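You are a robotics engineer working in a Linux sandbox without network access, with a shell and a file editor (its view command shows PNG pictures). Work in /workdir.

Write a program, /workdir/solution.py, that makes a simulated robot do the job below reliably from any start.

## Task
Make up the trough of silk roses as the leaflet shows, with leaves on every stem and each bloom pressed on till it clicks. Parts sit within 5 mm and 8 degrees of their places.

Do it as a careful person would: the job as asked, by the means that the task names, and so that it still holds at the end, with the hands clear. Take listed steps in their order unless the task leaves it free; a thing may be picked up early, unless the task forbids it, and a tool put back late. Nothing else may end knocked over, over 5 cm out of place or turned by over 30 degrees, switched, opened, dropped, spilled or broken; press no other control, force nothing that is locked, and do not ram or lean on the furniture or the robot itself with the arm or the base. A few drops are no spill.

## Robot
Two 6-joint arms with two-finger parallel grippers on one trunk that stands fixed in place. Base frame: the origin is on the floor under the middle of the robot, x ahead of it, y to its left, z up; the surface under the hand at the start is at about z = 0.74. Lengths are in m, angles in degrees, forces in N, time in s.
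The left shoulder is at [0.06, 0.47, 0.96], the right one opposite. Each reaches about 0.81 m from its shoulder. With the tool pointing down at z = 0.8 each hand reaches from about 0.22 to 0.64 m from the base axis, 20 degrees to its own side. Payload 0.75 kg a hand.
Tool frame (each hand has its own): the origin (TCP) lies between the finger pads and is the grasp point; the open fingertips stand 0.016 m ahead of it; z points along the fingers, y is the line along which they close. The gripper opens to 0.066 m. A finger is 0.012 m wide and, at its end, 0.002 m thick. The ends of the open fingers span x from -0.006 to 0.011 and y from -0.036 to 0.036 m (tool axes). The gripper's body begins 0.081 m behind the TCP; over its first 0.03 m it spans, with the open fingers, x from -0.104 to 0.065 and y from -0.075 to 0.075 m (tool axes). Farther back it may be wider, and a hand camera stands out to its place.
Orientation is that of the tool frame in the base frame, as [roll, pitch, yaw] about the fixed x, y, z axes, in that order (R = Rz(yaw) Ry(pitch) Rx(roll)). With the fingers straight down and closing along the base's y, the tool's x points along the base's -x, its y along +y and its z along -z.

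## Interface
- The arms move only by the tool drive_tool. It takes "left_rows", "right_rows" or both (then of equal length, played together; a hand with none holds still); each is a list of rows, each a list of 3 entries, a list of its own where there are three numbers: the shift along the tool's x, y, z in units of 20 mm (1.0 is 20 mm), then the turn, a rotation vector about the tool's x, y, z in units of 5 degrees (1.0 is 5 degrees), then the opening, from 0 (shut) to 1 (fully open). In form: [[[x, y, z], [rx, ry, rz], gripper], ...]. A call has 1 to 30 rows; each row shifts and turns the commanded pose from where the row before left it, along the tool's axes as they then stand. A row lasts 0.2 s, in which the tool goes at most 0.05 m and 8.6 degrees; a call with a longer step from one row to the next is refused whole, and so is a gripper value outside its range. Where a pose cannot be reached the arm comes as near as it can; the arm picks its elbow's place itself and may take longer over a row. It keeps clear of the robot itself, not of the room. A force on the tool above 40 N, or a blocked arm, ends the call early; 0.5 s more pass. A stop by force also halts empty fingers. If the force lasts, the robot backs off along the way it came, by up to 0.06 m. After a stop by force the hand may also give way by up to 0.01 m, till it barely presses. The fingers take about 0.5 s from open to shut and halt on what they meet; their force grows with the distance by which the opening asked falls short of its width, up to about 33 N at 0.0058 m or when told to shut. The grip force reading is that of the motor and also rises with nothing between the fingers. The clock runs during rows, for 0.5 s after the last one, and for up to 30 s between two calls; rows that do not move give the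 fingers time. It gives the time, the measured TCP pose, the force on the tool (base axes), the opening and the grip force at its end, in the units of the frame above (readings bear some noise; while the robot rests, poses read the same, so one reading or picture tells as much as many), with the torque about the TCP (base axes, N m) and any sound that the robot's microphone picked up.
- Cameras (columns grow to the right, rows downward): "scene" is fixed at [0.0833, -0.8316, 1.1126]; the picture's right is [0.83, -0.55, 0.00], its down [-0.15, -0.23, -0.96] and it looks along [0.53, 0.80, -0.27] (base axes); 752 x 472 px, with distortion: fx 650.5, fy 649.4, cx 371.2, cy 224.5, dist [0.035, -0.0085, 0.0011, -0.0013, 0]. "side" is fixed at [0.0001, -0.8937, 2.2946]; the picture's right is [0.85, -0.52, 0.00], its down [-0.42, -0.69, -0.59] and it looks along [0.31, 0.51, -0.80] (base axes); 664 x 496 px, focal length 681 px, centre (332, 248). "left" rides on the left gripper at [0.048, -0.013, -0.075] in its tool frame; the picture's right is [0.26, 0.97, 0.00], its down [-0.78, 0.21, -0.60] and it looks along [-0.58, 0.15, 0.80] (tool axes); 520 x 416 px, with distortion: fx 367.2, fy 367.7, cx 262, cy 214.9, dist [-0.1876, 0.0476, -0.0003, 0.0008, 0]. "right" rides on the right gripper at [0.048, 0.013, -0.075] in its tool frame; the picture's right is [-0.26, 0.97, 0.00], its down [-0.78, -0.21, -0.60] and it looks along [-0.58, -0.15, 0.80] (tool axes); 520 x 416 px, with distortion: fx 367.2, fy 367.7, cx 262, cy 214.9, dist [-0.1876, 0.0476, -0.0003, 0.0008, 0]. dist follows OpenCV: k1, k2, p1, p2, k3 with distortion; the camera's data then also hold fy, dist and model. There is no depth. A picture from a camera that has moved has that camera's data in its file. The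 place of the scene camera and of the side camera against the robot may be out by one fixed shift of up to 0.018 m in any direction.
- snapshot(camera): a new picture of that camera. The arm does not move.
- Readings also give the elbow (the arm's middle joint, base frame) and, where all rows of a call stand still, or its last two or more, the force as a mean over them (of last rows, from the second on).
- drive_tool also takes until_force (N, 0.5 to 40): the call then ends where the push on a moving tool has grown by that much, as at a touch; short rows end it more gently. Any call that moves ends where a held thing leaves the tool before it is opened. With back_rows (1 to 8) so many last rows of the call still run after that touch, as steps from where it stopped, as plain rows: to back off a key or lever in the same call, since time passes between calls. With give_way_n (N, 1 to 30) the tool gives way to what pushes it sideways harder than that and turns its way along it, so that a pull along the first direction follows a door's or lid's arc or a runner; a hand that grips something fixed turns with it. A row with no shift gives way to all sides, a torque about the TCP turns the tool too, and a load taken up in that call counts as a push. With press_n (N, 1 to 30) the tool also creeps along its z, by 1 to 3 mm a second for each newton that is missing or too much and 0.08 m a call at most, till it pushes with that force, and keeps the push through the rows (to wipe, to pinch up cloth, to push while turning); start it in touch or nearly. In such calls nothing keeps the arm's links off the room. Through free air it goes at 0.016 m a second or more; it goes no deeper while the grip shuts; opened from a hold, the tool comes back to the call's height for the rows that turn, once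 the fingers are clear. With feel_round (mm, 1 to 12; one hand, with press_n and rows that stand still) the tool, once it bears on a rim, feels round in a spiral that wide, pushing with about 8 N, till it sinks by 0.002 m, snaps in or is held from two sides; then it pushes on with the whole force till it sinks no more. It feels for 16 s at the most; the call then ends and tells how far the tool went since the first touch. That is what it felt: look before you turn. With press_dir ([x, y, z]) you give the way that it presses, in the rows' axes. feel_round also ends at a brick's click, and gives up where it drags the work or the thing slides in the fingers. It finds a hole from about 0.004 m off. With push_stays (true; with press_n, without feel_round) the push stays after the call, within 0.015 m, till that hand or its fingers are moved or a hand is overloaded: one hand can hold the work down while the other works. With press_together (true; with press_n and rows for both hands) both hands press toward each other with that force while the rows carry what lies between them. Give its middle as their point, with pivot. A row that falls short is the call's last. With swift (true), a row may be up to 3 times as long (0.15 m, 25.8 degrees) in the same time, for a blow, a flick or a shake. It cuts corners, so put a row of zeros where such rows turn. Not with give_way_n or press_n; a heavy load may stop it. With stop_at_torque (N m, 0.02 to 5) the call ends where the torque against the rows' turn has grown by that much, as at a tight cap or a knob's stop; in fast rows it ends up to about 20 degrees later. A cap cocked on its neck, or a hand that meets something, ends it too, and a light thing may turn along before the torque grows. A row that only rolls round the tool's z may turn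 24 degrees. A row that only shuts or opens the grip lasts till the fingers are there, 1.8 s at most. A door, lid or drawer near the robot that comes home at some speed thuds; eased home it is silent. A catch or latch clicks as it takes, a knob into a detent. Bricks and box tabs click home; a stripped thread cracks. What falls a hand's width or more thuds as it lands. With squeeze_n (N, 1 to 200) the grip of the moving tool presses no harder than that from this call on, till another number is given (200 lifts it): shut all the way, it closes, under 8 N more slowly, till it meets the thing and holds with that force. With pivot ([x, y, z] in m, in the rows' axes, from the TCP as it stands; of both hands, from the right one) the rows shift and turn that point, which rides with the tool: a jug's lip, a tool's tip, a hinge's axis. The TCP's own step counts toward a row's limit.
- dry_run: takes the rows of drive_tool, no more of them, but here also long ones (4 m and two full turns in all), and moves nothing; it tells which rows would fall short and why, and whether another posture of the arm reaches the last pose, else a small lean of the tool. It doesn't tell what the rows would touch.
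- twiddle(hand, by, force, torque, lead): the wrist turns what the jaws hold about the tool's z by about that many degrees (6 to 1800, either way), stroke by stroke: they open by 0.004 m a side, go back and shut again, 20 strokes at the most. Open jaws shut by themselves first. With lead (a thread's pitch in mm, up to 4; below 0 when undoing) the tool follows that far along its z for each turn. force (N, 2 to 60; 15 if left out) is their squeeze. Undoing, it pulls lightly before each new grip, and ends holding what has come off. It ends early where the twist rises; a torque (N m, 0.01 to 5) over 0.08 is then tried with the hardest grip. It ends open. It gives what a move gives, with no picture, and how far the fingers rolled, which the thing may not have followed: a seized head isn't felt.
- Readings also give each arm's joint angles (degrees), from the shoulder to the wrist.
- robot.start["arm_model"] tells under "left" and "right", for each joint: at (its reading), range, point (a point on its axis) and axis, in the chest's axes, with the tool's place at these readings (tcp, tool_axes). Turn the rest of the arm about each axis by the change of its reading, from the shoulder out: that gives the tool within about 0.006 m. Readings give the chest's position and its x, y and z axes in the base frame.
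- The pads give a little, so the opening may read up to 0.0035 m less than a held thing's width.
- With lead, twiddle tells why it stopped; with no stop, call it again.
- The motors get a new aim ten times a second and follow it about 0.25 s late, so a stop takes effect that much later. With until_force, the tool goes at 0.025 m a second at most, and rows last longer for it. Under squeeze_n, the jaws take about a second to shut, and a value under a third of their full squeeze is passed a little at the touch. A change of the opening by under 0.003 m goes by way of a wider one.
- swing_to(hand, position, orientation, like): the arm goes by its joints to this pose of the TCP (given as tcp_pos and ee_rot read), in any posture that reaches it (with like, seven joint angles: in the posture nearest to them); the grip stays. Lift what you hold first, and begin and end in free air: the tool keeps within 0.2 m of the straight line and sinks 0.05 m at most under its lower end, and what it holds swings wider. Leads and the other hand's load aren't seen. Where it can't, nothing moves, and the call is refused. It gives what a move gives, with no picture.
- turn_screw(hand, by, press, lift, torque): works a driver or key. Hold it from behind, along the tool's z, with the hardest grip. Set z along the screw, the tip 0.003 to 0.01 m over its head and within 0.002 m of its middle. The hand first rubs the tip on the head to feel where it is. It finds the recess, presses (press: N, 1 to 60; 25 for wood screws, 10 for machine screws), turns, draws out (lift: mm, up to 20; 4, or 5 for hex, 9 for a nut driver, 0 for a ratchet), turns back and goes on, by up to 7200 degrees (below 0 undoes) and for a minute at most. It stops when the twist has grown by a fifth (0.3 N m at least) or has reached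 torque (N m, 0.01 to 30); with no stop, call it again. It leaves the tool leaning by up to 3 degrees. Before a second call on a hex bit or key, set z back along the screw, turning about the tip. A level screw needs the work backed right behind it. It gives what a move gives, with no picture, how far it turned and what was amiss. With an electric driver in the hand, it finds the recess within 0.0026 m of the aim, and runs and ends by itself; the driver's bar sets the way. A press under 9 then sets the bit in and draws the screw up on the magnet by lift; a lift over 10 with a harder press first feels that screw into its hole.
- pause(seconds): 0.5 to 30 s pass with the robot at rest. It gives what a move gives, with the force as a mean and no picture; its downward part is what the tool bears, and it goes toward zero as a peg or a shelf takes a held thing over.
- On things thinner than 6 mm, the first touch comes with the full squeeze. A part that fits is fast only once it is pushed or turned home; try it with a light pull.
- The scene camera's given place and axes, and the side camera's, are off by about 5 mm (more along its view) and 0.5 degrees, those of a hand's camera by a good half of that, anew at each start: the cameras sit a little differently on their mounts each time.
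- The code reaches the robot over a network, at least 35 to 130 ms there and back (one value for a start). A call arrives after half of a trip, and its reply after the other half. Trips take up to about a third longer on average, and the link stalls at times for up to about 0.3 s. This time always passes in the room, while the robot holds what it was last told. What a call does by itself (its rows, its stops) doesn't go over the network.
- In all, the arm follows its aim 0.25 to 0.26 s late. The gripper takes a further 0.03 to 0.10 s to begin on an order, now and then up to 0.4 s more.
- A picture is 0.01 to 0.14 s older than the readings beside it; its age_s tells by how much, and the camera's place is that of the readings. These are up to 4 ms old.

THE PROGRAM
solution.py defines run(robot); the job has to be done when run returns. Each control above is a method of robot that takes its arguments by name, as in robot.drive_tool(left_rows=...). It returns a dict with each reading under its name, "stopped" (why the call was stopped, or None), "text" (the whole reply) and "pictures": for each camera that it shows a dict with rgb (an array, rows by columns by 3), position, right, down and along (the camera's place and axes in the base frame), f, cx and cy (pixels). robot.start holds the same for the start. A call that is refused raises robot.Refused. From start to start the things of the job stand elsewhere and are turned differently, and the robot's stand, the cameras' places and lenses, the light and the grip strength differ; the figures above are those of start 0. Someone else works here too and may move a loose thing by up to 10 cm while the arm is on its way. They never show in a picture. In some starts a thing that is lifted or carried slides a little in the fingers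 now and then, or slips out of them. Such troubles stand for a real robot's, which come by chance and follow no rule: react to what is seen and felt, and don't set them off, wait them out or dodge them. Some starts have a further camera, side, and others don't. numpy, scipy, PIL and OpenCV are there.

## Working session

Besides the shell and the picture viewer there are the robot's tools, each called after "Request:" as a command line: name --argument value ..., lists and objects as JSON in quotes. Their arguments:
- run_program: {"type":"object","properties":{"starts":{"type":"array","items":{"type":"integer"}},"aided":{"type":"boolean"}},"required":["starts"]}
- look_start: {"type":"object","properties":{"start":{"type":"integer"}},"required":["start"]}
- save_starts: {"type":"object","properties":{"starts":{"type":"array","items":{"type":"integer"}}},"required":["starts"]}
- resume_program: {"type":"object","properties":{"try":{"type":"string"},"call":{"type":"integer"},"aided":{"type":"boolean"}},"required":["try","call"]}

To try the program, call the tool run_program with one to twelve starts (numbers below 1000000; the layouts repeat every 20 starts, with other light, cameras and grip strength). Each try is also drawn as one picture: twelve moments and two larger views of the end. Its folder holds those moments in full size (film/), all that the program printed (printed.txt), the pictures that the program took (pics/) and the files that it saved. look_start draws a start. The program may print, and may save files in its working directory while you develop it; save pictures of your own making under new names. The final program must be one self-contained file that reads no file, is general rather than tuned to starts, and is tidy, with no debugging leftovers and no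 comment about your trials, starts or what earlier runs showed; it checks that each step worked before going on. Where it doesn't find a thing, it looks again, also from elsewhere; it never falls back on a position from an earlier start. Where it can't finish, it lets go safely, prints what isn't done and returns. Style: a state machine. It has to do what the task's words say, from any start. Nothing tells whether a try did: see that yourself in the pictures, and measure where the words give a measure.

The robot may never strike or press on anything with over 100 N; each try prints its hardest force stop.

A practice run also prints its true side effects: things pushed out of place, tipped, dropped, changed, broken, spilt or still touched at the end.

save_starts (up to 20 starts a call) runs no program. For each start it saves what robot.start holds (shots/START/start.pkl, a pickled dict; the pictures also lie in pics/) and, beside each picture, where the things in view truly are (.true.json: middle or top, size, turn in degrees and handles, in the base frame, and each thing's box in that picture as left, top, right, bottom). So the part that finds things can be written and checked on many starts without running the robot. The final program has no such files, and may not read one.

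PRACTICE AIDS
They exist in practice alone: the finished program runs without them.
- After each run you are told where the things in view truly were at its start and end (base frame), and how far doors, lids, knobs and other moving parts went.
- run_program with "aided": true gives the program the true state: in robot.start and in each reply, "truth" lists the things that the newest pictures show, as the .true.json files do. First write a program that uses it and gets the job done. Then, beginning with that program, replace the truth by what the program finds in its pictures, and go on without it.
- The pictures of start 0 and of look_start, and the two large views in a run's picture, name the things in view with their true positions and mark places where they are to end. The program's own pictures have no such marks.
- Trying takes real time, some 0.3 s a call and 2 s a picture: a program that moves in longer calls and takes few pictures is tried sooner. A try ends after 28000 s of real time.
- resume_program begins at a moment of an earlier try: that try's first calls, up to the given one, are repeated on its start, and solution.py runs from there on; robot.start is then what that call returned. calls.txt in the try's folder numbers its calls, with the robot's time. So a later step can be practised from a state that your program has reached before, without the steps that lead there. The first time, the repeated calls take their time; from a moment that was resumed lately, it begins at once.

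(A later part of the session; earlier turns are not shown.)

```bash
cd /workdir; ls; wc -l src/*; cat src/j_job.py
```

```text
dev
pics
runs
shots
solution.py
src
start0
tmp
   111 src/a_geom.py
   210 src/b_arm.py
   116 src/c_view.py
   163 src/d_cal.py
   472 src/e_find.py
   168 src/g_rig.py
   339 src/h_plan.py
   498 src/j_job.py
  2077 total
# ---------------------------------------------------------------- the job

TABLE = 0.74
# Joint angles (degrees) from which a hand's camera surveys the table from above, and from the side.
HIGH_LOOKS = [[49, -5, 115, 13, 37, 8], [6, -42, 145, 39, 60, 16], [46, 21, 74, -17, 74, 135],
              [-2, 26, 70, 20, 107, -2], [70, 18, 80, -14, 102, 26], [42, 28, 62, 4, 94, -26],
              [32, 33, 56, -9, 109, -58], [15, 43, 36, -3, 106, -120], [26, 36, 49, 12, 86, -99],
              [25, 36, 44, 25, 84, -118], [-3, -15, 125, 32, 48, -135], [22, -28, 133, -25, 55, -35]]
LOW_LOOKS = [[32, 5, 119, 10, 28, -15], [42, 2, 124, -46, 46, 86], [19, -10, 138, 0, 22, 0],
             [2, -3, 131, 45, 34, -70], [-12, -4, 130, 42, 32, -62], [6, -14, 138, -8, 16, 12]]
# The leaflet's steps after the holder: each kind from the ends of the row to its middle.
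SORTS = {"stem": ("short", "medium", "long"), "whorl": ("leaf",) * 3, "bloom": ("cream", "red", "pink")}
STEPS = [(kind, sorts[min(slot, 5 - slot)], slot) for kind, sorts in SORTS.items() for slot in (0, 5, 1, 4, 2, 3)]
# When all roses are made they are inspected in rounds, and set upright where a bloom is so far from its place.
INSPECTION, LEANING = sorted(STEPS[-6:], key=lambda step: step[2]), (0.003, 0.0033, 0.0037, 0.0042)
# Heights over the seat at which a part is lined up, and depths at which it is checked on its way home.
LINE_UP = {"stem": HOVER, "whorl": 0.016, "bloom": 0.014}
STAGES = {"stem": (0.009, 0.025, 0.04), "whorl": (0.008, 0.02, 0.041),
          "bloom": (0.007, 0.012, 0.015, 0.018, 0.021, 0.024, 0.027)}
# Offsets (ahead, aside) with which one attempt after the other aims.
NUDGES = 0.0015 * np.array([[0, 0], [-0.5, 0], [-1, 1], [1, 0], [-2, 0], [0, -1], [0, 1.5], [2, 0], [-1, -1.5]])
PATIENCE = 6    # troubles in one step
TOLERANCE = 0.005


class Job:
    """The state machine: each state is a method that gives the name of the next."""

    def __init__(self, robot):
        self.rig = Rig(robot)
        self.scene = Scene(TABLE + 0.01)
        self.planner = Planner(self.rig, self.scene)
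        self.steps, self.rounds, self.leaning, self.touched = list(STEPS), list(LEANING), np.inf, True
        self.bias = np.zeros(3)
        self.part = self.grasped_axis = self.plan = self.holds = self.spin = None
        self.views = []
        self.calibrated = self.seated = False
        self.tries = self.troubles = 0

    def work(self, state="survey"):
        while state:
            given_up = self.troubles > PATIENCE and state in ("survey", "search", "choose", "verify")
            state = self.step("finish" if given_up else state)

    def step(self, state):
        try:
            return getattr(self, state)()
        except (Trouble, self.rig.robot.Refused) as trouble:
            print(f"{state}: {trouble}")
            self.troubles += 1
            return "recover" if self.troubles <= PATIENCE + 2 else "report" if state == "finish" else "finish"

    def both_views(self):
        return [self.rig.look(hand) for hand in HANDS]

    def nudge(self):
        return NUDGES[self.tries % len(NUDGES)]

    # ---- finding things

    def looks(self, postures):
        """Postures to look from; after each trouble they lie a little elsewhere."""
        return (np.array(postures) + [4 * np.sin(2.0 * self.troubles), 0, 0, 0, 0, 10 * np.sin(self.troubles)]) * DEG

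    def survey(self):
        rig, views = self.rig, []
        for hand in HANDS:
            rig.anchor(hand)
        staggered = HIGH_LOOKS[6:] + HIGH_LOOKS[:6]
        for postures in zip(self.looks(HIGH_LOOKS + LOW_LOOKS), self.looks(staggered + LOW_LOOKS)):
            rig.play({hand: rig.sweep(hand, q) for hand, q in zip(HANDS, postures)})
            views += self.both_views()
        landmarks = Landmarks(rig.arms, self.scene.board)
        if not landmarks.calibrate(views):
            raise Trouble("the cameras' sightings don't agree")
        self.scene.board, self.calibrated = landmarks.board, True
        return self.take_stock(views)

    def search(self):
        views = []
        for hand in HANDS:
            for q in self.looks(HIGH_LOOKS + LOW_LOOKS):
                if (way := self.planner.route(hand, q)) is not None:
                    self.rig.follow(hand, way)
                    views.append(self.rig.look(hand))
            self.planner.travel(hand, [REST])
        return self.take_stock(views)

    def take_stock(self, views):
        scene, (kind, sort, _) = self.scene, self.steps[0]
        for view in views:
            view.place()
        loose = find_parts(views, scene.board)
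        if self.seated or (scene.trough is not None and self.holder_seated(views)):
            loose = [part for part in loose if cdist([part.base[:2]], scene.holes[:, :2]).min() > 0.04
                     and (part.kind != "bloom" or cdist([part.base], scene.stands[:, :3]).min() < 0.008)]
        else:
            scene.trough = find_trough(views, scene.board)
            scene.holes = find_holder(views, scene.board + HOLDER_HEIGHT)
        scene.renew(loose, kind if self.seated else None)
        if scene.trough is None or scene.holes is None:
            raise Trouble("the trough or the holder isn't found")
        if not self.seated:
            if scene.lacking() and self.troubles < 2:
                raise Trouble("not all parts are found")
            return "grip_holder"
        for _ in range(scene.lacking()[kind, sort]):
            if part := find_dropped(views, kind, sort, scene.board, scene.balls()):
                part.sort = part.sort if scene.lacking()[kind, part.sort] else sort
                scene.parts.append(part)
        return "choose"

    # ---- the holder

    def holder_poses(self, holes, height=0.0):
        return {hand: raised(on_row(hold, holes), height) for hand, hold in self.holds.items()}

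    def carry(self, holes, height, speed, free=True):
        self.rig.move(speed, free, **{hand: [pose] for hand, pose in self.holder_poses(holes, height).items()})

    def held_holes(self):
        """Where the holes of the carried holder are by the hands' poses."""
        ends = [self.rig.arms[hand].pose()[0] - self.holds[hand][0][2] * UP for hand in HANDS]
        offsets = [self.holds[hand][0][0] for hand in HANDS]
        return row_of_holes(ends[0] + (ends[1] - ends[0]) * offsets[0] / (offsets[0] - offsets[1]), ends[0] - ends[1])

    def holding_holder(self):
        return all(arm.grip == 0 and 0.034 < arm.width < 0.045 for arm in self.rig.arms.values())

    def holder_seated(self, views):
        holes, count = adjust_row(views, self.scene.trough, [0.002, 0.002, 0.002])
        if count >= 4 and np.abs(holes - self.scene.trough).max() < 0.004:
            self.scene.holes, self.seated = holes, True
            self.tries = self.troubles = 0
        return self.seated

    def grip_holder(self):
        rig, scene = self.rig, self.scene
        self.holds = {}
        for hand in HANDS:
            choice = self.planner.holder_grip(hand)
            rig.arms[hand].grip = HOLDER_OPENING / OPEN
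            self.planner.travel(hand, choice.postures)
            self.holds[hand] = choice.what
        scene.holes, count = adjust_row(self.both_views(), scene.holes, [0.005, 0.005, 0.0003])
        if count < 4:
            raise Trouble("the holder isn't where it was")
        self.carry(scene.holes, 0.025, 0.015)
        rig.settle(0.001, **self.holder_poses(scene.holes))
        rig.open(squeeze=30, left=0, right=0)
        if not self.holding_holder():
            raise Trouble("the hands missed the holder")
        self.carry(scene.holes, 0.078, 0.012, free=False)
        return "seat_holder"

    def seat_holder(self):
        rig, scene = self.rig, self.scene
        self.carry(scene.trough, 0.056, 0.02)
        expected = self.held_holes()
        seen, _ = adjust_row(self.both_views(), expected, [0.0005, 0.002, 0.002])
        goal = scene.trough + expected - seen + np.r_[self.nudge(), 0]
        rig.settle(0.0006, **self.holder_poses(goal, 0.043))
        for height in (0.028, 0.001):
            self.carry(goal, height, 0.005, free=False)
            if (self.held_holes() - goal)[:, 2].max() > height + 0.005:
                self.tries += 1
                raise Trouble("the holder catches on the trough")
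        rig.open(left=HOLDER_OPENING, right=HOLDER_OPENING)
        self.carry(goal, 0.07, 0.015, free=False)
        scene.holes, self.holds = goal, None
        if not self.holder_seated(self.both_views()):
            raise Trouble("the holder isn't seen in its place")
        return "choose"

    # ---- fetching stems, whorls and blooms

    def choose(self):
        if not self.steps and self.touched and self.rounds:
            self.steps, self.leaning, self.touched = list(INSPECTION), self.rounds.pop(0), False
        if not self.steps:
            return "finish"
        kind, sort, slot = self.steps[0]
        self.views = []
        if self.scene.fitted(kind, slot):
            return "verify"
        parts = [part for part in self.scene.parts if (part.kind, part.sort, part.slot) == (kind, sort, None)]
        if not parts:
            raise Trouble(f"no {sort} {kind} is found")
        self.plan = self.planner.fetch([part for part in parts if part.fallen][:1] or parts, slot)
        if self.plan.postures is None:
            raise Trouble(f"no {sort} {kind} can be reached")
        return "pick"

    def spot(self, part, view):
        """Make sure that a part is still in its place, and find that place finely."""
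        if part.fallen:
            return trace_fallen(part, [view]) > 0
        if part.kind == "whorl":
            hubs = find_rings(view, "bore", part.base[2] + WHORL_HEIGHT, part.base, 0.01)
            if hubs:
                part.base = hubs[0] - WHORL_HEIGHT * UP
            return bool(hubs)
        petals = view.sample(part.base + part.shape[None, :, :3] * [0.5, 0.5, 1])[0]
        return stand_up(part, [view]) > 0 or petal_colour(np.median(petals, 0)) == part.sort

    def grasp(self, part, hand, grip, dip, spin):
        """Bring the fingers to a part from a little way back, and shut them on it."""
        arm, pose = self.rig.arms[hand], tool_for(hold_of(part, grip, dip), *part.line(), spin)
        self.rig.move(0.012, **{hand: [backed(pose, 0.025)]})
        self.rig.settle(0.0008, **{hand: pose})
        self.rig.open(squeeze=grip.squeeze, **{hand: 0})
        if not grip.widths[0] < arm.width < grip.widths[1]:
            raise Trouble(f"the {hand} hand missed the {part}")
        part.change_hands(arm, grip)
        part.base[1] = part.axis[1] = 0
        self.part, self.grasped_axis = part, part.axis

    def holding(self):
        part = self.part
        return part is not None and part.grip.widths[0] < part.arm.width < part.grip.widths[1]

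    def check_hold(self):
        if not self.holding():
            raise Trouble(f"the {self.part} has slipped")

    def pick(self):
        part, hand, grip, dip, spin, then = self.plan.what
        arm = self.rig.arms[hand]
        arm.grip = grip.opening / OPEN
        self.planner.travel(hand, self.plan.postures)
        if not self.spot(part, self.rig.look(hand)):
            raise Trouble(f"the {part} isn't where it was")
        self.grasp(part, hand, grip, dip, spin)
        self.rig.move(0.012, False, **{hand: [raised(arm.pose(), 0.05)]})
        self.check_hold()
        self.rig.sounds.clear()
        return then

    def gauge(self, views, refine=False):
        """Measure how the part lies in the fingers; more widely where it may have slid in them."""
        part, slid = self.part, self.tries > 0
        if part.kind == "stem":
            for reach, lean, tilt in [(0.012, 0.25, 0.1)] * slid + [(0.006, 0.08, 0.04)]:
                seen = [sight_part(view, part, part.rod, reach, lean, "base") for view in views]
                pivot = part.grip.height % part.length
                adjust_part(part, sum(seen, []), pivot, [0.002, 0.0004, 0.002], [tilt, 0.005, tilt])
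        elif part.kind == "bloom" and refine:
            seen = [sight_calyx(view, part, 0.005) for view in views]
            adjust_part(part, sum(seen, []), 0.005, [0.003] * 3, [0.01] * 3)
        elif part.kind == "bloom":
            reach, play, tilt = (0.012, 0.003, 0.06) if part.grip != CALYX else (0.006, 0.0004, 0.01)
            part.axis = self.grasped_axis
            for span in (reach, 0.004):
                seen = [sight_calyx(view, part, span) for view in views]
                adjust_part(part, sum(seen, []), 0.005, [0.003, play, 0.003], [tilt] * 3)

    def hand_over(self):
        rig, planner, part = self.rig, self.planner, self.part
        giver, taker, grip, given = part.arm.hand, OTHER[part.arm.hand], GRIPS[part.kind].taking, part.grip
        meeting = planner.meeting(part, self.steps[0][2])
        planner.travel(giver, meeting.postures)
        dip, spin, postures = meeting.what
        planner.travel(taker, planner.outlook(taker, part.line()[0] + grip.height / 2 * UP, 5, [-spin]).postures)
        self.gauge(self.both_views())
        rig.arms[taker].grip = grip.opening / OPEN
        planner.travel(taker, postures)
        self.gauge([rig.look(taker)], refine=True)
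        self.grasp(part, taker, grip, dip, spin)
        rig.open(**{giver: given.opening})
        rig.move(0.015, False, **{giver: [backed(rig.arms[giver].pose(), 0.07)]})
        self.check_hold()
        return "approach"

    # ---- fitting them

    def seat_pose(self, depth, nudge=(0, 0)):
        """The tool's pose that has the held part so deep in its seat."""
        kind, _, slot = self.steps[0]
        axis = UP if kind == "stem" else self.scene.fitted("stem", slot).axis
        place = self.scene.mouth(kind, slot) - depth * axis + rot(UP * self.spin * DEG)[:, :2] @ nudge
        return tool_for((self.part.base, self.part.axis), place, axis, self.spin)

    def watch(self, bearings):
        """Bring a free hand's camera to where it sees the work from another side than some bearings; gives the hand."""
        (kind, _, slot), part = self.steps[0], self.part
        target, elevation, hands, room = self.scene.holes[slot] + 0.012 * UP, 26, HANDS, []
        if stem := self.scene.fitted("stem", slot):
            target, elevation = stem.base + (stem.length - 0.008) * stem.axis, 10
        if part is not None:
            home, hands = self.seat_pose(TRAVEL[kind]), [OTHER[part.arm.hand]]
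            room = [part.arm.balls(part.arm.solve(*pose)[0], part.grip.opening) for pose in (home, backed(home))]
        outlooks = {hand: self.planner.outlook(hand, target, elevation, bearings, slot, room) for hand in hands}
        hand = min(hands, key=lambda h: outlooks[h].cost)
        self.rig.arms[hand].grip = 1.0
        self.planner.travel(hand, outlooks[hand].postures)
        return hand

    def rose_seen(self):
        """Measure the stem at work; gives the views that show its top, if two do and one shows its newest part."""
        scene, (kind, _, slot) = self.scene, self.steps[0]
        stem, newest = scene.fitted("stem", slot), scene.fitted(kind, slot)
        views = sight_rose(stem, scene.trough[slot], self.views, scene.fitted("bloom", slot) is not None)
        scene.thread(slot)
        whole = newest in (None, stem) or any(sight_part(view, newest, newest.rod, 0.003, 0.03) for view in self.views)
        return views if len(views) > 1 and whole else []

    def measure_rose(self):
        """Look from more sides until the rose is seen well; gives the views that show it."""
        hole = self.scene.holes[self.steps[0][2]]
        while not (views := self.rose_seen()) and len(self.views) < 5:
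            self.views.append(self.rig.look(self.watch([bearing(hole - view.p) for view in self.views])))
        return views

    def approach(self):
        part, (kind, _, slot) = self.part, self.steps[0]
        choice = self.planner.fit(part.arm.hand, kind, slot, part.grip, (part.base, part.axis))
        self.planner.travel(part.arm.hand, choice.postures)
        self.spin = choice.what
        self.watch([self.spin])
        return "align"

    def align(self):
        """Seat and part are measured in the same views, so that the cameras' errors cancel."""
        scene, hand, kind = self.scene, self.part.arm.hand, self.part.kind
        self.rig.move(SLOW, False, **{hand: [self.seat_pose(-LINE_UP[kind])]})
        self.check_hold()
        views = self.views = self.both_views()
        if kind == "stem":
            scene.holes, seen = adjust_row(views, scene.holes, [0.0007, 0.0007, 0.0003])
        else:
            views = seen = self.measure_rose()
        if not seen:
            raise Trouble(f"the seat of the {self.part} isn't seen")
        self.gauge(views)
        self.rig.settle(0.0005, self.part.base, **{hand: self.seat_pose(-0.004, self.nudge())})
        return "press"

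    def press(self):
        rig, part, (kind, _, slot) = self.rig, self.part, self.steps[0]
        for depth in STAGES[kind]:
            pose = self.seat_pose(depth, self.nudge())
            if depth == STAGES[kind][0]:
                rig.inch(0.0035, False, part.base, **{part.arm.hand: pose})
            else:
                rig.move(0.0035, False, **{part.arm.hand: [pose]})
            if self.clicked():
                return "release"
            sunk = (self.scene.mouth(kind, slot) - part.line()[0])[2]
            if not 0.7 * min(depth, TRAVEL[kind]) - 0.0025 < sunk < TRAVEL[kind] + 0.004:
                break
        else:
            if kind != "bloom":
                return "release"
        self.tries += 1
        if self.tries % 4 == 0:
            raise Trouble(f"the {part} won't go home")
        return "align"

    def clicked(self):
        return self.part.kind == "bloom" and self.rig.heard("snap", "click")

    def upright_pose(self):
        """The tool's pose that has the held part straight over the foot of its stem."""
        part = self.part
        place = np.r_[(self.scene.plumb(self.steps[0][2]) + self.bias)[:2], part.line()[0][2]]
        return tool_for((part.base, part.axis), place, UP, self.spin)

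    def release(self):
        self.rig.settle(0.0005, self.part.base, **{self.part.arm.hand: self.upright_pose()})
        self.part.slot = self.steps[0][2]
        return "let_go"

    def let_go(self):
        """A rose springs aside as the grip on its calyx ends, so the fingers first stay close around it."""
        rig, part, arm = self.rig, self.part, self.part.arm
        if part.grip in (CALYX, GENTLE):
            rig.open(rows=5, **{arm.hand: 2 * CALYX_RADIUS + 0.002})
        rig.open(**{arm.hand: part.grip.opening})
        part.change_hands(None)
        self.part = self.spin = None
        rig.move(0.012, False, **{arm.hand: [backed(arm.pose())]})
        if self.leaning < np.inf:
            rig.open(**{arm.hand: OPEN})
        self.views = self.both_views()
        return "verify"

    def verify(self):
        scene, (kind, _, slot) = self.scene, self.steps[0]
        part = scene.fitted(kind, slot)
        if not self.measure_rose():
            if self.troubles and kind != "bloom":
                scene.parts.remove(part)
            raise Trouble(f"the {part} isn't seen in its place")
        if kind == "bloom" and np.linalg.norm(scene.lean(slot)) > self.leaning and self.tries < PATIENCE:
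            return "straighten"
        self.steps.pop(0)
        self.tries = self.troubles = 0
        self.bias = np.zeros(3)
        return "choose"

    def straighten(self):
        """Take a leaning rose lightly by its calyx. It tips a little when let go, so a repeat aims against that."""
        scene, slot, dip = self.scene, self.steps[0][2], GENTLE.dips[0]
        bloom = scene.fitted("bloom", slot)
        if self.tries:
            self.bias = np.clip(self.bias - 0.3 * scene.lean(slot), -0.0015, 0.0015)
        self.tries, self.touched = self.tries + 1, True
        choices = {hand: self.planner.pick(hand, bloom, GENTLE, dip) for hand in HANDS}
        hand = min(HANDS, key=lambda h: choices[h].cost)
        self.rig.arms[hand].grip = GENTLE.opening / OPEN
        self.planner.travel(hand, choices[hand].postures)
        self.spin = choices[hand].what
        aside = heading(self.spin + 90)
        bloom.put(bloom.base + aside * ((scene.plumb(slot) - bloom.base) @ aside), UP)
        self.grasp(bloom, hand, GENTLE, dip, self.spin)
        self.rig.home_in(0.0005, bloom.base, **{hand: self.upright_pose()})
        return "let_go"

    # ---- troubles and the end

    def recover(self):
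        """Draw back from whatever went wrong, and take the step up again from what the hands still hold."""
        rig, part = self.rig, self.part
        for hand in HANDS:
            with suppress(rig.robot.Refused):
                rig.anchor(hand)
        if not self.calibrated:
            return "survey"
        if self.holds and self.holding_holder():
            self.carry(self.held_holes(), self.scene.trough[0, 2] + 0.056 - self.held_holes()[0, 2], SLOW, free=False)
            return "seat_holder" if self.troubles % 3 and self.troubles <= PATIENCE else "put_back"
        if part is not None and (part.slot is not None or self.clicked()):
            return "release" if part.slot is None else "let_go"
        if part is not None and not self.holding():
            self.scene.parts.remove(part)
            part = self.part = None
        at_seat, self.spin, self.holds = part is not None and self.spin is not None, None, None
        if at_seat:
            sunk = (self.scene.mouth(part.kind, self.steps[0][2]) - part.line()[0])[2]
            rig.move(SLOW, False, **{part.arm.hand: [raised(part.arm.pose(), sunk + HOVER)]})
        self.clear_hands()
        if part is None:
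            return "search" if self.steps and not self.scene.fitted(self.steps[0][0], self.steps[0][2]) else "choose"
        if self.troubles > PATIENCE or self.troubles % 3 == 2:
            return "put_down"
        return self.plan.what[-1] if part.arm.hand == self.plan.what[1] else "approach"

    def put_back(self):
        """Set the holder down where it came from."""
        self.carry(self.scene.holes, 0.078, SLOW, free=False)
        self.carry(self.scene.holes, 0, SLOW, free=False)
        self.holds = None
        self.clear_hands()
        return "search"

    def put_down(self):
        """Lay the held part on the board, from where it can be taken with a fresh grip."""
        hand, choice = self.part.arm.hand, self.planner.parking(self.part)
        self.planner.travel(hand, choice.postures)
        self.rig.move(SLOW, False, **{hand: [choice.what]})
        self.troubles += self.part.grip in TURNING.values()
        self.part.change_hands(None)
        self.part, self.tries = None, 0
        self.clear_hands()
        return "search"

    def clear_hands(self):
        """Take the empty hands out of the work."""
        rig = self.rig
        empty = [hand for hand in HANDS if not self.planner.load(rig.arms[hand])]
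        shut = {hand: min(rig.arms[hand].width + 0.02, OPEN) for hand in empty if rig.arms[hand].grip == 0}
        if shut:
            rig.open(**shut)
        for hand in empty:
            if self.planner.room(hand) < 0.012:
                rig.move(0.012, False, **{hand: [backed(rig.arms[hand].pose())]})
        for hand in empty:
            self.planner.travel(hand, [REST])
        rig.open(**dict.fromkeys(empty, OPEN))

    def finish(self):
        if self.part is not None:
            self.part.change_hands(None)
        self.part = None
        self.clear_hands()
        return "report"

    def report(self):
        scene, missing = self.scene, [] if self.seated else ["holder in the trough"]
        missing += [f"{sort} {kind} in place {slot + 1}" for kind, sort, slot in STEPS if not scene.fitted(kind, slot)]
        if not missing:
            missing += [f"check of rose {slot + 1}" for _, _, slot in self.steps]
            missing += [f"rose {slot + 1} upright" for slot in range(6) if np.linalg.norm(scene.lean(slot)) > TOLERANCE]
        print("Not done: " + ", ".join(missing) if missing else "Done.")


def run(robot):
    Job(robot).work()
```

```bash
cd /workdir; cat src/e_find.py
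```

```text
# ---------------------------------------------------------------- parts

def ring_of_balls(radius, z, size):
    return np.array([[*(radius * heading(a) + z * UP), size] for a in range(0, 360, 40)])


def upright_frame(axis):
    """A part's own axes; for a lying part, x points down."""
    return frame(axis, heading(0) if axis[2] > 0.95 else -UP)


class Part:
    """A stem, whorl or bloom, by the middle of its lower end and its axis; in the tool's frame while held."""

    def __init__(self, kind, sort, base, axis=UP):
        self.kind, self.sort, self.base, self.axis = kind, sort, base, axis
        self.arm = self.grip = self.slot = None
        if kind == "stem":
            self.length = STEM_LENGTH[sort]
            self.shape = chain_of_balls(0.003 * UP, (self.length - 0.003) * UP, 0.004, 0.006)
            self.rod = (STEM_RADIUS, 0.004, self.length - PIN_LENGTH)
        elif kind == "whorl":
            self.length = WHORL_HEIGHT
            self.shape = np.vstack([ring_of_balls(0.02, 0.003, 0.006), [0, 0, 0.01, 0.008]])
            self.rod = (HUB_RADIUS, 0.009, 0.0175)
        else:
            self.length = BLOOM_HEIGHT
            self.shape = np.vstack([ring_of_balls(0.016, 0.029, 0.01), [0, 0, 0.029, 0.012], [0, 0, 0.008, 0.008]])
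            self.rod = (CALYX_RADIUS, 0.001, 0.011)

    def __str__(self):
        return f"{self.sort} {self.kind}"

    @property
    def fallen(self):
        return self.line()[1][2] < 0.95

    def line(self):
        if self.arm is None:
            return self.base, self.axis
        p, R = self.arm.pose()
        return p + R @ self.base, R @ self.axis

    def put(self, base, axis):
        p, R = (np.zeros(3), np.eye(3)) if self.arm is None else self.arm.pose()
        self.base, self.axis = R.T @ (base - p), R.T @ unit(axis)

    def change_hands(self, arm, grip=None):
        line = self.line()
        self.arm, self.grip = arm, grip
        self.put(*line)

    def balls(self):
        return placed(self.shape, self.base, upright_frame(self.axis))


# ---------------------------------------------------------------- measuring a part that is about where expected

STEP = 0.0004    # m a cell, across a rod


def rod_evidence(patch, radius):
    """How much each cell looks like the middle of a green rod: an edge on both sides, green between."""
    patch = cv2.GaussianBlur(patch, (0, 0), 0.8)
    edge = np.abs(np.gradient(np.sqrt(patch + 4), axis=1)).max(-1)
    edge = edge / (edge + 0.25)
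    cells, rows = np.arange(patch.shape[1], dtype=np.float32), np.arange(len(patch), dtype=np.float32)
    left, right = (cv2.remap(edge, *np.meshgrid(cells + np.float32(s * radius / STEP), rows), cv2.INTER_LINEAR)
                   for s in (-1, 1))
    return np.sqrt(left * right) * cv2.blur(greenness(patch), (int(1.4 * radius / STEP) | 1, 1))


def find_rod(view, low, high, radius, reach, lean):
    """The line of a rod near a guess as a view sees it: its ends, the way across, a score, the stretch in sight."""
    length = np.linalg.norm(high - low)
    slants = int(lean * length / 2 / STEP) + 1
    margin = int(radius / STEP) + slants + 3
    side, n = unit(cross(high - low, view.p - low)), int(reach / STEP) + margin
    line = np.linspace(low, high, int(length / 0.001) + 2)
    evidence = rod_evidence(view.sample(line[:, None] + np.outer(np.arange(-n, n + 1) * STEP, side)), radius)
    rows, cells = evidence.shape
    score = np.array([cv2.warpAffine(evidence, np.float32([[1, 2 * k / (rows - 1), -k], [0, 1, 0]]), (cells, rows),
                                     flags=cv2.INTER_LINEAR | cv2.WARP_INVERSE_MAP).mean(0)
                      for k in range(-slants, slants + 1)])[:, margin:-margin]
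    best = peak(np.pad(score, ((1, 1), (0, 0)), constant_values=0))
    if best is None:
        return low, high, side, 0.0, None
    slant, offset = best - [slants + 1, n - margin]
    shares = np.linspace(0, 1, rows)
    weight = at_pixels(evidence, np.c_[n + offset + slant * (2 * shares - 1), np.arange(rows)]) ** 2 + 1e-6
    middle = np.average(shares, weights=weight)
    half = np.sqrt(3 * np.average((shares - middle) ** 2, weights=weight))
    return (low + (offset - slant) * STEP * side, high + (offset + slant) * STEP * side, side, score.max(),
            np.clip([middle - half, middle + half], 0, 1))


def find_end(view, end, outward, radius, reach):
    """Where a green rod ends, near a guess on its line; None where that can't be seen."""
    sight = unit(end - view.p)
    side = unit(cross(outward, sight))
    along = np.arange(-reach - 0.004, reach + 0.004, STEP)
    flanks = np.array([-1, 1]) * max(radius - 0.0017, 0.0003)
    points = end + along[:, None, None] * outward + np.outer(flanks, side)
    green, clear = view.sample(points, view.green).min(1), view.sample(points, view.clear).mean(1)
    step = np.convolve(green, np.repeat([-0.1, 0.1], 10), "valid")
    k = step.argmax() + 10
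    if step.max() < 0.6 or clear[k + 6:k + 12].sum() < 3:
        return None
    face = np.sqrt(radius ** 2 - flanks[0] ** 2) / np.tan(np.arccos(abs(sight @ outward)))
    return end + (along[k] - STEP / 2 - face) * outward


def sight_part(view, part, rod, reach, lean, end=None):
    """What a view of one rod of a part tells of its line: (height on it, point seen, direction measured, its error)."""
    base, axis = part.line()
    radius, first, last = rod
    low, high, side, score, stretch = find_rod(view, base + first * axis, base + last * axis, radius, reach, lean)
    if score < (0.2 if last - first > 0.03 else 0.3):
        return []
    error = 0.0002 + 0.001 * np.linalg.norm(view.p - base) * (1 if radius <= STEM_RADIUS else 2)
    found = [(first + share * (last - first), low + share * (high - low), side, error) for share in stretch]
    if end is not None:
        height, outward = (part.length, axis) if end == "top" else (0, -axis)
        guess = base + height * axis
        nearest = low + (high - low) * np.clip((height - first) / (last - first), *stretch)
        guess = guess + side * ((nearest - guess) @ side)
        point = find_end(view, guess, outward, 0.0016 if part.kind == "stem" else radius, 0.008)
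        if point is not None:
            if (part.kind, end) == ("stem", "base"):
                point += 0.0015 * outward    # the foot's point is too thin to show
            found.append((height, point, unit(cross(side, point - view.p)), 2 * error))
    return found


def adjust_part(part, sightings, pivot, shift, tilt):
    """Move a part's line to agree with sightings; it may shift (at a height) and tilt by about the given amounts."""
    if not sightings:
        return
    base, axis = part.line()
    R = np.eye(3) if part.arm is None else part.arm.pose()[1]
    A = np.array([np.r_[way @ R, (height - pivot) * way @ R] / error for height, _, way, error in sightings])
    b = np.array([(point - base - height * axis) @ way / error for height, point, way, error in sightings])
    prior = np.diag(np.r_[shift, tilt] ** -2.0)
    prior[3:, 3:] += 1e8 * np.outer(axis @ R, axis @ R)
    change = np.zeros(6)
    for scale in (100, 6, 3, 3):
        trust = 1 / (1 + ((b - A @ change) / scale) ** 2)
        change = np.linalg.solve((A.T * trust) @ A + prior, (A.T * trust) @ b)
    turned = unit(axis + R @ change[3:])
    part.put(base + R @ change[:3] + pivot * (axis - turned), turned)


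def calyx_outline(axis, sight):
    """Points on the outline of a bloom's green foot, from the middle of its base, and the outline's normals there."""
    side = unit(cross(axis, sight))
    ahead, slope = cross(side, axis), axis @ sight
    points, normals = [], []
    for across in np.linspace(-0.9, 0.9, 9):
        radial = across * side + np.copysign(np.sqrt(1 - across ** 2), slope) * ahead
        points.append(CALYX_RADIUS * radial)
        normals.append(radial * abs(slope) - axis * abs(radial @ sight))
    for height in np.r_[0.0015:0.01:0.0013, 0.0115:0.0155:0.0009]:
        flare = SEPAL_FLARE * (height > CALYX_HEIGHT)
        deep = flare * slope / (ahead @ sight)
        for way in (-1, 1) if abs(deep) < 1 else ():
            radial = way * np.sqrt(1 - deep ** 2) * side + deep * ahead
            points.append(height * axis + (CALYX_RADIUS + flare * (height - CALYX_HEIGHT)) * radial)
            normals.append(radial - flare * axis)
    return np.array(points), unit(normals)


def sight_calyx(view, bloom, reach):
    """What the outline of a bloom's green foot, or any part of it, tells of its line; in the form of sight_part."""
    base, axis = bloom.line()
    sight = unit(base + 0.007 * axis - view.p)
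    side = unit(cross(axis, sight))
    up = cross(sight, side)
    points, normals = calyx_outline(axis, sight)
    tone, green = np.sqrt(cv2.GaussianBlur(view.rgb, (0, 0), 0.6).max(2)), cv2.dilate(view.green, np.ones((5, 5)))

    def evidence(places):
        inner, outer, beyond = (view.sample(places + s * normals, tone) for s in (-0.0005, 0.0005, 0.001))
        edge = np.maximum(outer - inner, 0)
        return (edge / (edge + 1.5) * np.clip(beyond - 8, 0, 1) * view.sample(places - 0.001 * normals, green)
                * (1 - 0.7 * view.sample(places + 0.001 * normals, view.green)))

    steps, probes = np.arange(-reach, reach, STEP), np.linspace(-0.001, 0.001, 11)
    shifts = (steps[:, None, None] * side + steps[:, None] * up).reshape(-1, 1, 3)
    score = evidence(base + shifts + points).sum(1) * np.exp(-(shifts[:, 0] ** 2).sum(1) / 0.016 ** 2)
    base = base + shifts[score.argmax(), 0]
    profile = evidence(base + points + probes[:, None, None] * normals)
    weight = np.where(profile.max(0) > 0.3, profile.max(0), 0)
    if weight.sum() < 2.5:
        return []
    offsets, heights = probes @ profile ** 6 / ((profile ** 6).sum(0) + 1e-12), points @ axis
    middle = np.average(heights, weights=weight * (normals @ side) ** 2 + 1e-9)
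    A = np.c_[normals @ side, normals @ side * (heights - middle), normals @ up] / 0.0005
    cov = np.linalg.inv((A.T * weight) @ A + np.diag(np.array([0.01, 0.3, 0.01]) ** -2))
    (aside, slant, rise), errors = cov @ (A.T * weight) @ offsets / 0.0005, np.sqrt(np.diag(cov))
    centre, half = base + middle * axis + aside * side + rise * up, min(errors[0] / errors[1], 0.008)
    return [(middle, centre, up, errors[2] + 0.001),
            *((middle + s, centre + s * (axis + slant * side), side, 1.4 * errors[0]) for s in (-half, half))]


def adjust_row(views, holes, spread):
    """The holder's six holes, from the eyelets seen near a guess that is good to about `spread`."""
    A, b = [], []
    for view in views:
        for ring in find_rings(view, "eyelet", holes[:, 2].mean(), holes.mean(0), 0.175):
            k = np.linalg.norm(holes - ring, axis=1).argmin()
            if np.linalg.norm(holes[k] - ring) < 0.022:
                error = 0.0002 + 0.0015 * np.linalg.norm(ring - view.p)
                for way in frame(unit(ring - view.p), UP).T[:2]:
                    A.append(np.r_[(1 - k / 5) * way, k / 5 * way] / error)
                    b.append((ring - holes[k]) @ way / error)
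    if not A:
        return holes, 0
    A, b, along = np.array(A), np.array(b), unit(holes[5] - holes[0])
    prior = np.diag(np.tile(spread, 2) ** -2.0) + 1e8 * np.outer(np.r_[along, -along], np.r_[along, -along])
    change = np.zeros(6)
    for scale in (100, 5, 2, 2):
        trust = 1 / (1 + ((b - A @ change) / scale) ** 2)
        change = np.linalg.solve((A.T * trust) @ A + prior, (A.T * trust) @ b)
    holes = holes + np.linspace(change[:3], change[3:], 6)
    return row_of_holes(holes.mean(0), holes[0] - holes[5]), len(b) // 2


def sight_rose(stem, hole, views, crowned):
    """Measure how a stem stands near a hole; gives the views that showed its upper end, or the bloom's calyx there."""
    top = stem.length
    head = (CALYX_RADIUS, top - PIN_LENGTH, top) if crowned else (PIN_RADIUS, top - 0.009, top - 0.002)
    rods = [(STEM_RADIUS, HOLE_DEPTH + 0.003, top - 0.05), (STEM_RADIUS, top - 0.024, top - 0.011), head]
    stem.put(hole - HOLE_DEPTH * UP, UP)
    for reach, lean in ((0.011, 0.045), (0.0025, 0.015)):
        seen = [[sight_part(view, stem, rod, reach, lean, "top" if rod is head and not crowned else None)
                 for rod in rods] for view in views]
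        stem.put(hole - HOLE_DEPTH * UP, UP)
        if not any(map(any, seen)):
            return []
        sightings = [sight for some in seen for rod in some for sight in rod]
        adjust_part(stem, sightings, HOLE_DEPTH / 2, [0.0015, 0.0015, 0.001], [0.025] * 3)
    return [view for view, (_, neck, head) in zip(views, seen) if neck or head]


def row_of_holes(middle, along):
    """Six holes, the leftmost first."""
    return middle + np.outer(np.arange(2.5, -3, -1) * HOLE_PITCH, unit(along) * np.sign(along[1]))


# ---------------------------------------------------------------- finding things anywhere on the table

def blend(views, points, image="rgb", elevations=(-90, 90)):
    """The mean of what the views show at some points, and how many of them see each point."""
    total, count = 0, 0
    low, high = np.sin(np.array(elevations) * DEG)
    for view in views:
        distance = np.linalg.norm(points - view.p, axis=-1)
        steep = (view.p[2] - points[..., 2]) / distance
        u = view.project(points).astype(np.float32)
        shown, clear = (cv2.remap(getattr(view, name), u[..., 0], u[..., 1], cv2.INTER_LINEAR)
                        for name in (image, "clear"))
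        seen = np.float32((clear > 0.99) & (steep >= low) & (steep <= high) & (distance < 0.6))
        total, count = total + (shown.T * seen.T).T, count + seen
    return (total.T / np.maximum(count, 1).T).T, count


def summits(score, floor, apart):
    cells = np.argwhere((score > floor) & (score == maximum_filter(score, apart)))
    found = []
    for cell in sorted(cells, key=lambda c: -score[tuple(c)]):
        if all(np.abs(cell - other).max() > apart / 2 for other in found):
            found.append(cell)
    return [tuple(cell) for cell in found]


def table_grid(z, step):
    return grid(np.arange(0.28, 0.8, step), np.arange(-0.6, 0.6, step), z)


def clusters(points, radius):
    groups = []
    for point in points:
        near = [g for g in groups if np.linalg.norm(np.mean(g, 0) - point) < radius]
        near[0].append(point) if near else groups.append([point])
    return [(np.median(g, 0), len(g)) for g in sorted(groups, key=len, reverse=True)]


def find_trough(views, board):
    """The holes as they will lie once the holder is in the trough: a light rim around a dark hollow."""
    def template(angle, step, size):
        cells = grid(*(np.arange(-n, n + 1) * step for n in size), 0) @ rot(UP * angle * DEG)
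        beyond = np.abs(cells[..., :2]) - np.array(TROUGH_MOUTH) / 2
        weight = np.where(beyond.argmax(-1) == 0, 4, 1)
        rim, hollow = (weight * np.clip((0.004 - np.abs(beyond.max(-1) - at)) / step + 0.5, 0, 1)
                       for at in (0.004, -0.004))
        return np.float32(rim / rim.sum() - hollow / hollow.sum())

    def brightness(points):
        image, count = blend(views, points, elevations=(33, 90))
        return np.float32(np.log(np.where(count > 1, image[..., 0], 130) + 20)), greenness(image)

    points = table_grid(board + TROUGH_HEIGHT, 0.003)
    grey, green = brightness(points)
    plain = 1 - cv2.dilate(np.float32(cv2.blur(green, (7, 7)) > 0.8), np.ones((5, 5)))
    scores = {a: cv2.filter2D(grey, -1, template(a, 0.003, (63, 63))) * plain for a in np.arange(0, 180, 1.5)}
    angle = max(scores, key=lambda a: scores[a].max())
    middle = points[np.unravel_index(scores[angle].argmax(), grey.shape)]
    for _ in range(2):
        R = rot(UP * angle * DEG)
        grey = brightness(middle + grid(np.arange(-200, 201) * 0.001, np.arange(-40, 41) * 0.001, 0) @ R.T)[0]
        turns = np.arange(-1.5, 1.6, 0.25)
        score = np.array([cv2.matchTemplate(grey, template(a, 0.001, (192, 34)), cv2.TM_CCORR) for a in turns])
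        k, i, _ = np.unravel_index(score.argmax(), score.shape)
        shift, turn = peak(score[k]), peak(score[:, i])
        if shift is None or turn is None or score.max() < 0.15:
            return None
        middle = middle + R @ np.r_[(shift - [8, 6]) * 0.001, 0]
        angle += turns[0] + 0.25 * turn[0]
    return row_of_holes(middle + (TROUGH_FLOOR + HOLDER_HEIGHT - TROUGH_HEIGHT) * UP, heading(angle))


def find_holder(views, z):
    """The holder's holes, taken to lie at height z."""
    rings = [c for c, _ in clusters([c for view in views for c in find_rings(view, "eyelet", z)], 0.008)]
    rows = [row_of_holes((a + b) / 2, a - b) for a in rings for b in rings
            if abs(np.linalg.norm(a - b) - 5 * HOLE_PITCH) < 0.01]
    rows = [row for row in rows if (cdist(row, rings).min(1) < 0.006).sum() >= 4]
    return adjust_row(views, rows[0], [0.005, 0.005, 0.001])[0] if rows else None


def find_whorls(views, board):
    """Whorls that lie right side up."""
    hubs = clusters([c for view in views for c in find_rings(view, "hub", board + WHORL_HEIGHT)], 0.008)
    return [Part("whorl", "leaf", hub - WHORL_HEIGHT * UP) for hub, count in hubs if count > 1]


def stand_up(part, views):
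    """Refine where a stem stands in its rack or a bloom on its peg; gives how many views saw it."""
    rod = (STEM_RADIUS, 0.05, part.rod[2]) if part.kind == "stem" else (CALYX_RADIUS, 0.001, 0.005)
    seen = [sight_part(view, part, rod, 0.005, 0.03) for view in views if np.linalg.norm(view.p - part.base) < 0.45]
    adjust_part(part, sum(seen, []), part.rod[2], [0.004, 0.004, 1e-5], [1e-4] * 3)
    return sum(map(bool, seen))


def find_stems(views, board):
    """Stems that stand in their racks: columns that are green from every side."""
    points = table_grid(board + RACK_FLOOR, 0.002)
    layers = [blend(views, points + height * UP, "green") for height in (0.085, 0.105, 0.125)]
    found = []
    for cell in summits(cv2.blur(np.mean([green * (count > 2) for green, count in layers], 0), (2, 2)), 0.45, 9):
        stem = Part("stem", "short", points[cell])
        if stand_up(stem, views) > 1:
            heights = np.arange(0.05, 0.23, 0.001)
            green, count = blend(views, stem.base + heights[None, :, None] * UP, "green")
            length = heights[np.cumsum((green[0] - 0.6) * count[0]).argmax()]
            found += [Part("stem", sort, stem.base) for sort, full in STEM_LENGTH.items()
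                      if abs(full - 0.003 - length) < 0.013 and green[0, heights < length].mean() > 0.8]
    return found


def petal_colour(rgb):
    ratio = (rgb[1] + 5) / (rgb[0] + 5)
    return "red" if ratio < 0.33 else "pink" if ratio < 0.74 else "cream"


def find_blooms(views, board):
    """Blooms that stand on their pegs: a small green calyx, and over it a disc of a hue of its own."""
    points = table_grid(board + PEG_HEIGHT + 0.005, 0.002)
    green, count = blend(views, points, "green", (8, 42))
    green *= count > 2
    around = np.array([heading(a) for a in range(0, 360, 15)]) * np.array([0.006, 0.012, 0.019, 0.03])[:, None, None]
    found = []
    for cell in summits(cv2.blur(green, (3, 3)) - 2 * cv2.blur(green, (21, 21)), 0.33, 15):
        bloom = Part("bloom", None, points[cell] - 0.005 * UP)
        rgb = blend(views, bloom.base + 0.029 * UP + around, elevations=(15, 90))[0]
        hue = np.diff(np.log(rgb + 10))
        contrast = np.linalg.norm(hue[:3].mean(0) - hue[3], axis=-1)
        if np.percentile(contrast, 25) > 0.037 and greenness(rgb[:3]).mean() < 0.15:
            stand_up(bloom, views)
            bloom.sort = petal_colour(rgb[:2].mean((0, 1)))
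            found.append(bloom)
    return found


def find_parts(views, board):
    """Stems, whorls and blooms; where two finds share a place, the plainer kind counts."""
    found = []
    for find in (find_stems, find_whorls, find_blooms):
        found += [part for part in find(views, board)
                  if part.kind != "bloom" or all(np.linalg.norm(part.base - other.base) > 0.045 for other in found)]
    return found


# ---------------------------------------------------------------- finding a part that has been dropped

# How a part can come to rest: its tilt, and the height of its base over the board (the table is lower).
RESTS = {"stem": ((90, 0.004), (90, -0.005), (90, 0.039)),
         "whorl": ((0, 0), (0, -0.009), (140, 0.017)),
         "bloom": ((0, 0), (0, PEG_HEIGHT), (58, 0.005), (58, -0.004), (154, 0.038))}


def marks(part):
    """For each look, points (x, y, z, weight) of a part that have it, and points beside it that haven't."""
    def rings(*specs):
        return np.vstack([ring_of_balls(radius, z, weight / 9) for radius, z, weight in specs])

    if part.kind == "whorl":
        return {"green": rings((0.019, 0.004, 0.8), (0.003, 0.016, 0.2), (0.031, 0.004, -0.8))}
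    if part.kind == "bloom":
        return {"green": rings((0.002, 0.002, 0.3), (0.002, 0.008, 0.3), (0.006, 0.014, 0.3),
                               (0.011, 0.003, -1), (0, -0.006, -0.2)),
                "petal": rings((0.017, 0.029, 0.8), (0.033, 0.029, -0.5))}
    top, collar = part.length, COLLAR_BELOW_TOP + 0.002
    shaft = [[0, y, z, weight / 24] for z in np.linspace(0.003, top - 0.005, 24)
             for y, weight in ((0, 1), (-0.008, -0.5), (0.008, -0.5))]
    collars = [[0, y, z, weight] for y in (-0.0045, 0.0045) for z, weight in ((top - collar, 0.1), (collar, -0.1))]
    return {"green": np.array(shaft + collars + [[0, 0, -0.006, -0.1], [0, 0, top + 0.006, -0.1]])}


def trace_fallen(part, views):
    """Refine where a fallen part lies; gives how many views saw it."""
    views = [view for view in views if np.linalg.norm(view.p - part.base) < 0.5]
    if part.kind == "whorl":
        return sum(view.sample(part.balls()[None, :, :3], view.green).mean() > 0.5 for view in views)
    for reach in (0.007, 0.003):
        if part.kind == "stem":
            seen = [sight_part(view, part, part.rod, reach, 12 * reach, "base") for view in views]
            adjust_part(part, sum(seen, []), part.length / 2, [0.004, 0.004, 0.001], [0.05] * 3)
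        else:
            seen = [sight_calyx(view, part, reach) for view in views]
            swing = 0.15 if len(views) > 1 else 1e-4
            adjust_part(part, sum(seen, []), 0.007, [0.003, 0.003, 0.001], [swing, swing, 1e-4])
    return sum(map(bool, seen))


def find_dropped(views, kind, sort, board, known):
    """The resting place, among the known things or before them, in which a part best matches all views; or None."""
    step, rise, part = 0.0025, 0.004, Part(kind, sort, None)
    cells, looks, best = table_grid(board, step), marks(part), 0.055 if kind == "bloom" else 0.45
    free = np.array([(cdist(row[:, :2], known[:, :2]) - known[:, 3]).min(1) > 0.003 for row in cells])
    free &= cells[..., 0] < known[:, 0].max() + 0.04

    @cache
    def layer(look, level, steepest):
        mean, count = blend(views, cells + level * rise * UP, look, (15, steepest))
        return mean * np.minimum(count / 5, 1)

    def match(look, points, shaded):
        """A calyx under its petals shows only in low views, and faintly."""
        total = sum(weight * np.roll(layer(look, round(z / rise), 42 if shaded else 90) * (free | (weight < 0)),
                                     (-round(x / step), -round(y / step)), (0, 1)) for x, y, z, weight in points)
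        return np.maximum(total, 0) + 0.08 * shaded

    for tilt, height in RESTS[kind]:
        for azimuth in range(0, 360, 3 if kind == "stem" else 12) if tilt else [0]:
            R = upright_frame(tilted(tilt, azimuth))
            score = np.prod([match(look, placed(points, height * UP, R), (kind, tilt, look) == ("bloom", 0, "green"))
                             for look, points in looks.items()], 0)
            if score.max() > best:
                best = score.max()
                part.base, part.axis = cells[np.unravel_index(score.argmax(), score.shape)] + height * UP, R[:, 2]
    if part.base is None:
        return None
    if part.fallen:
        trace_fallen(part, views)
    elif kind == "bloom":
        stand_up(part, views)
    if kind == "bloom":
        part.sort = petal_colour(np.median(blend(views, part.balls()[None, :10, :3], elevations=(15, 90))[0][0], 0))
    return part
```

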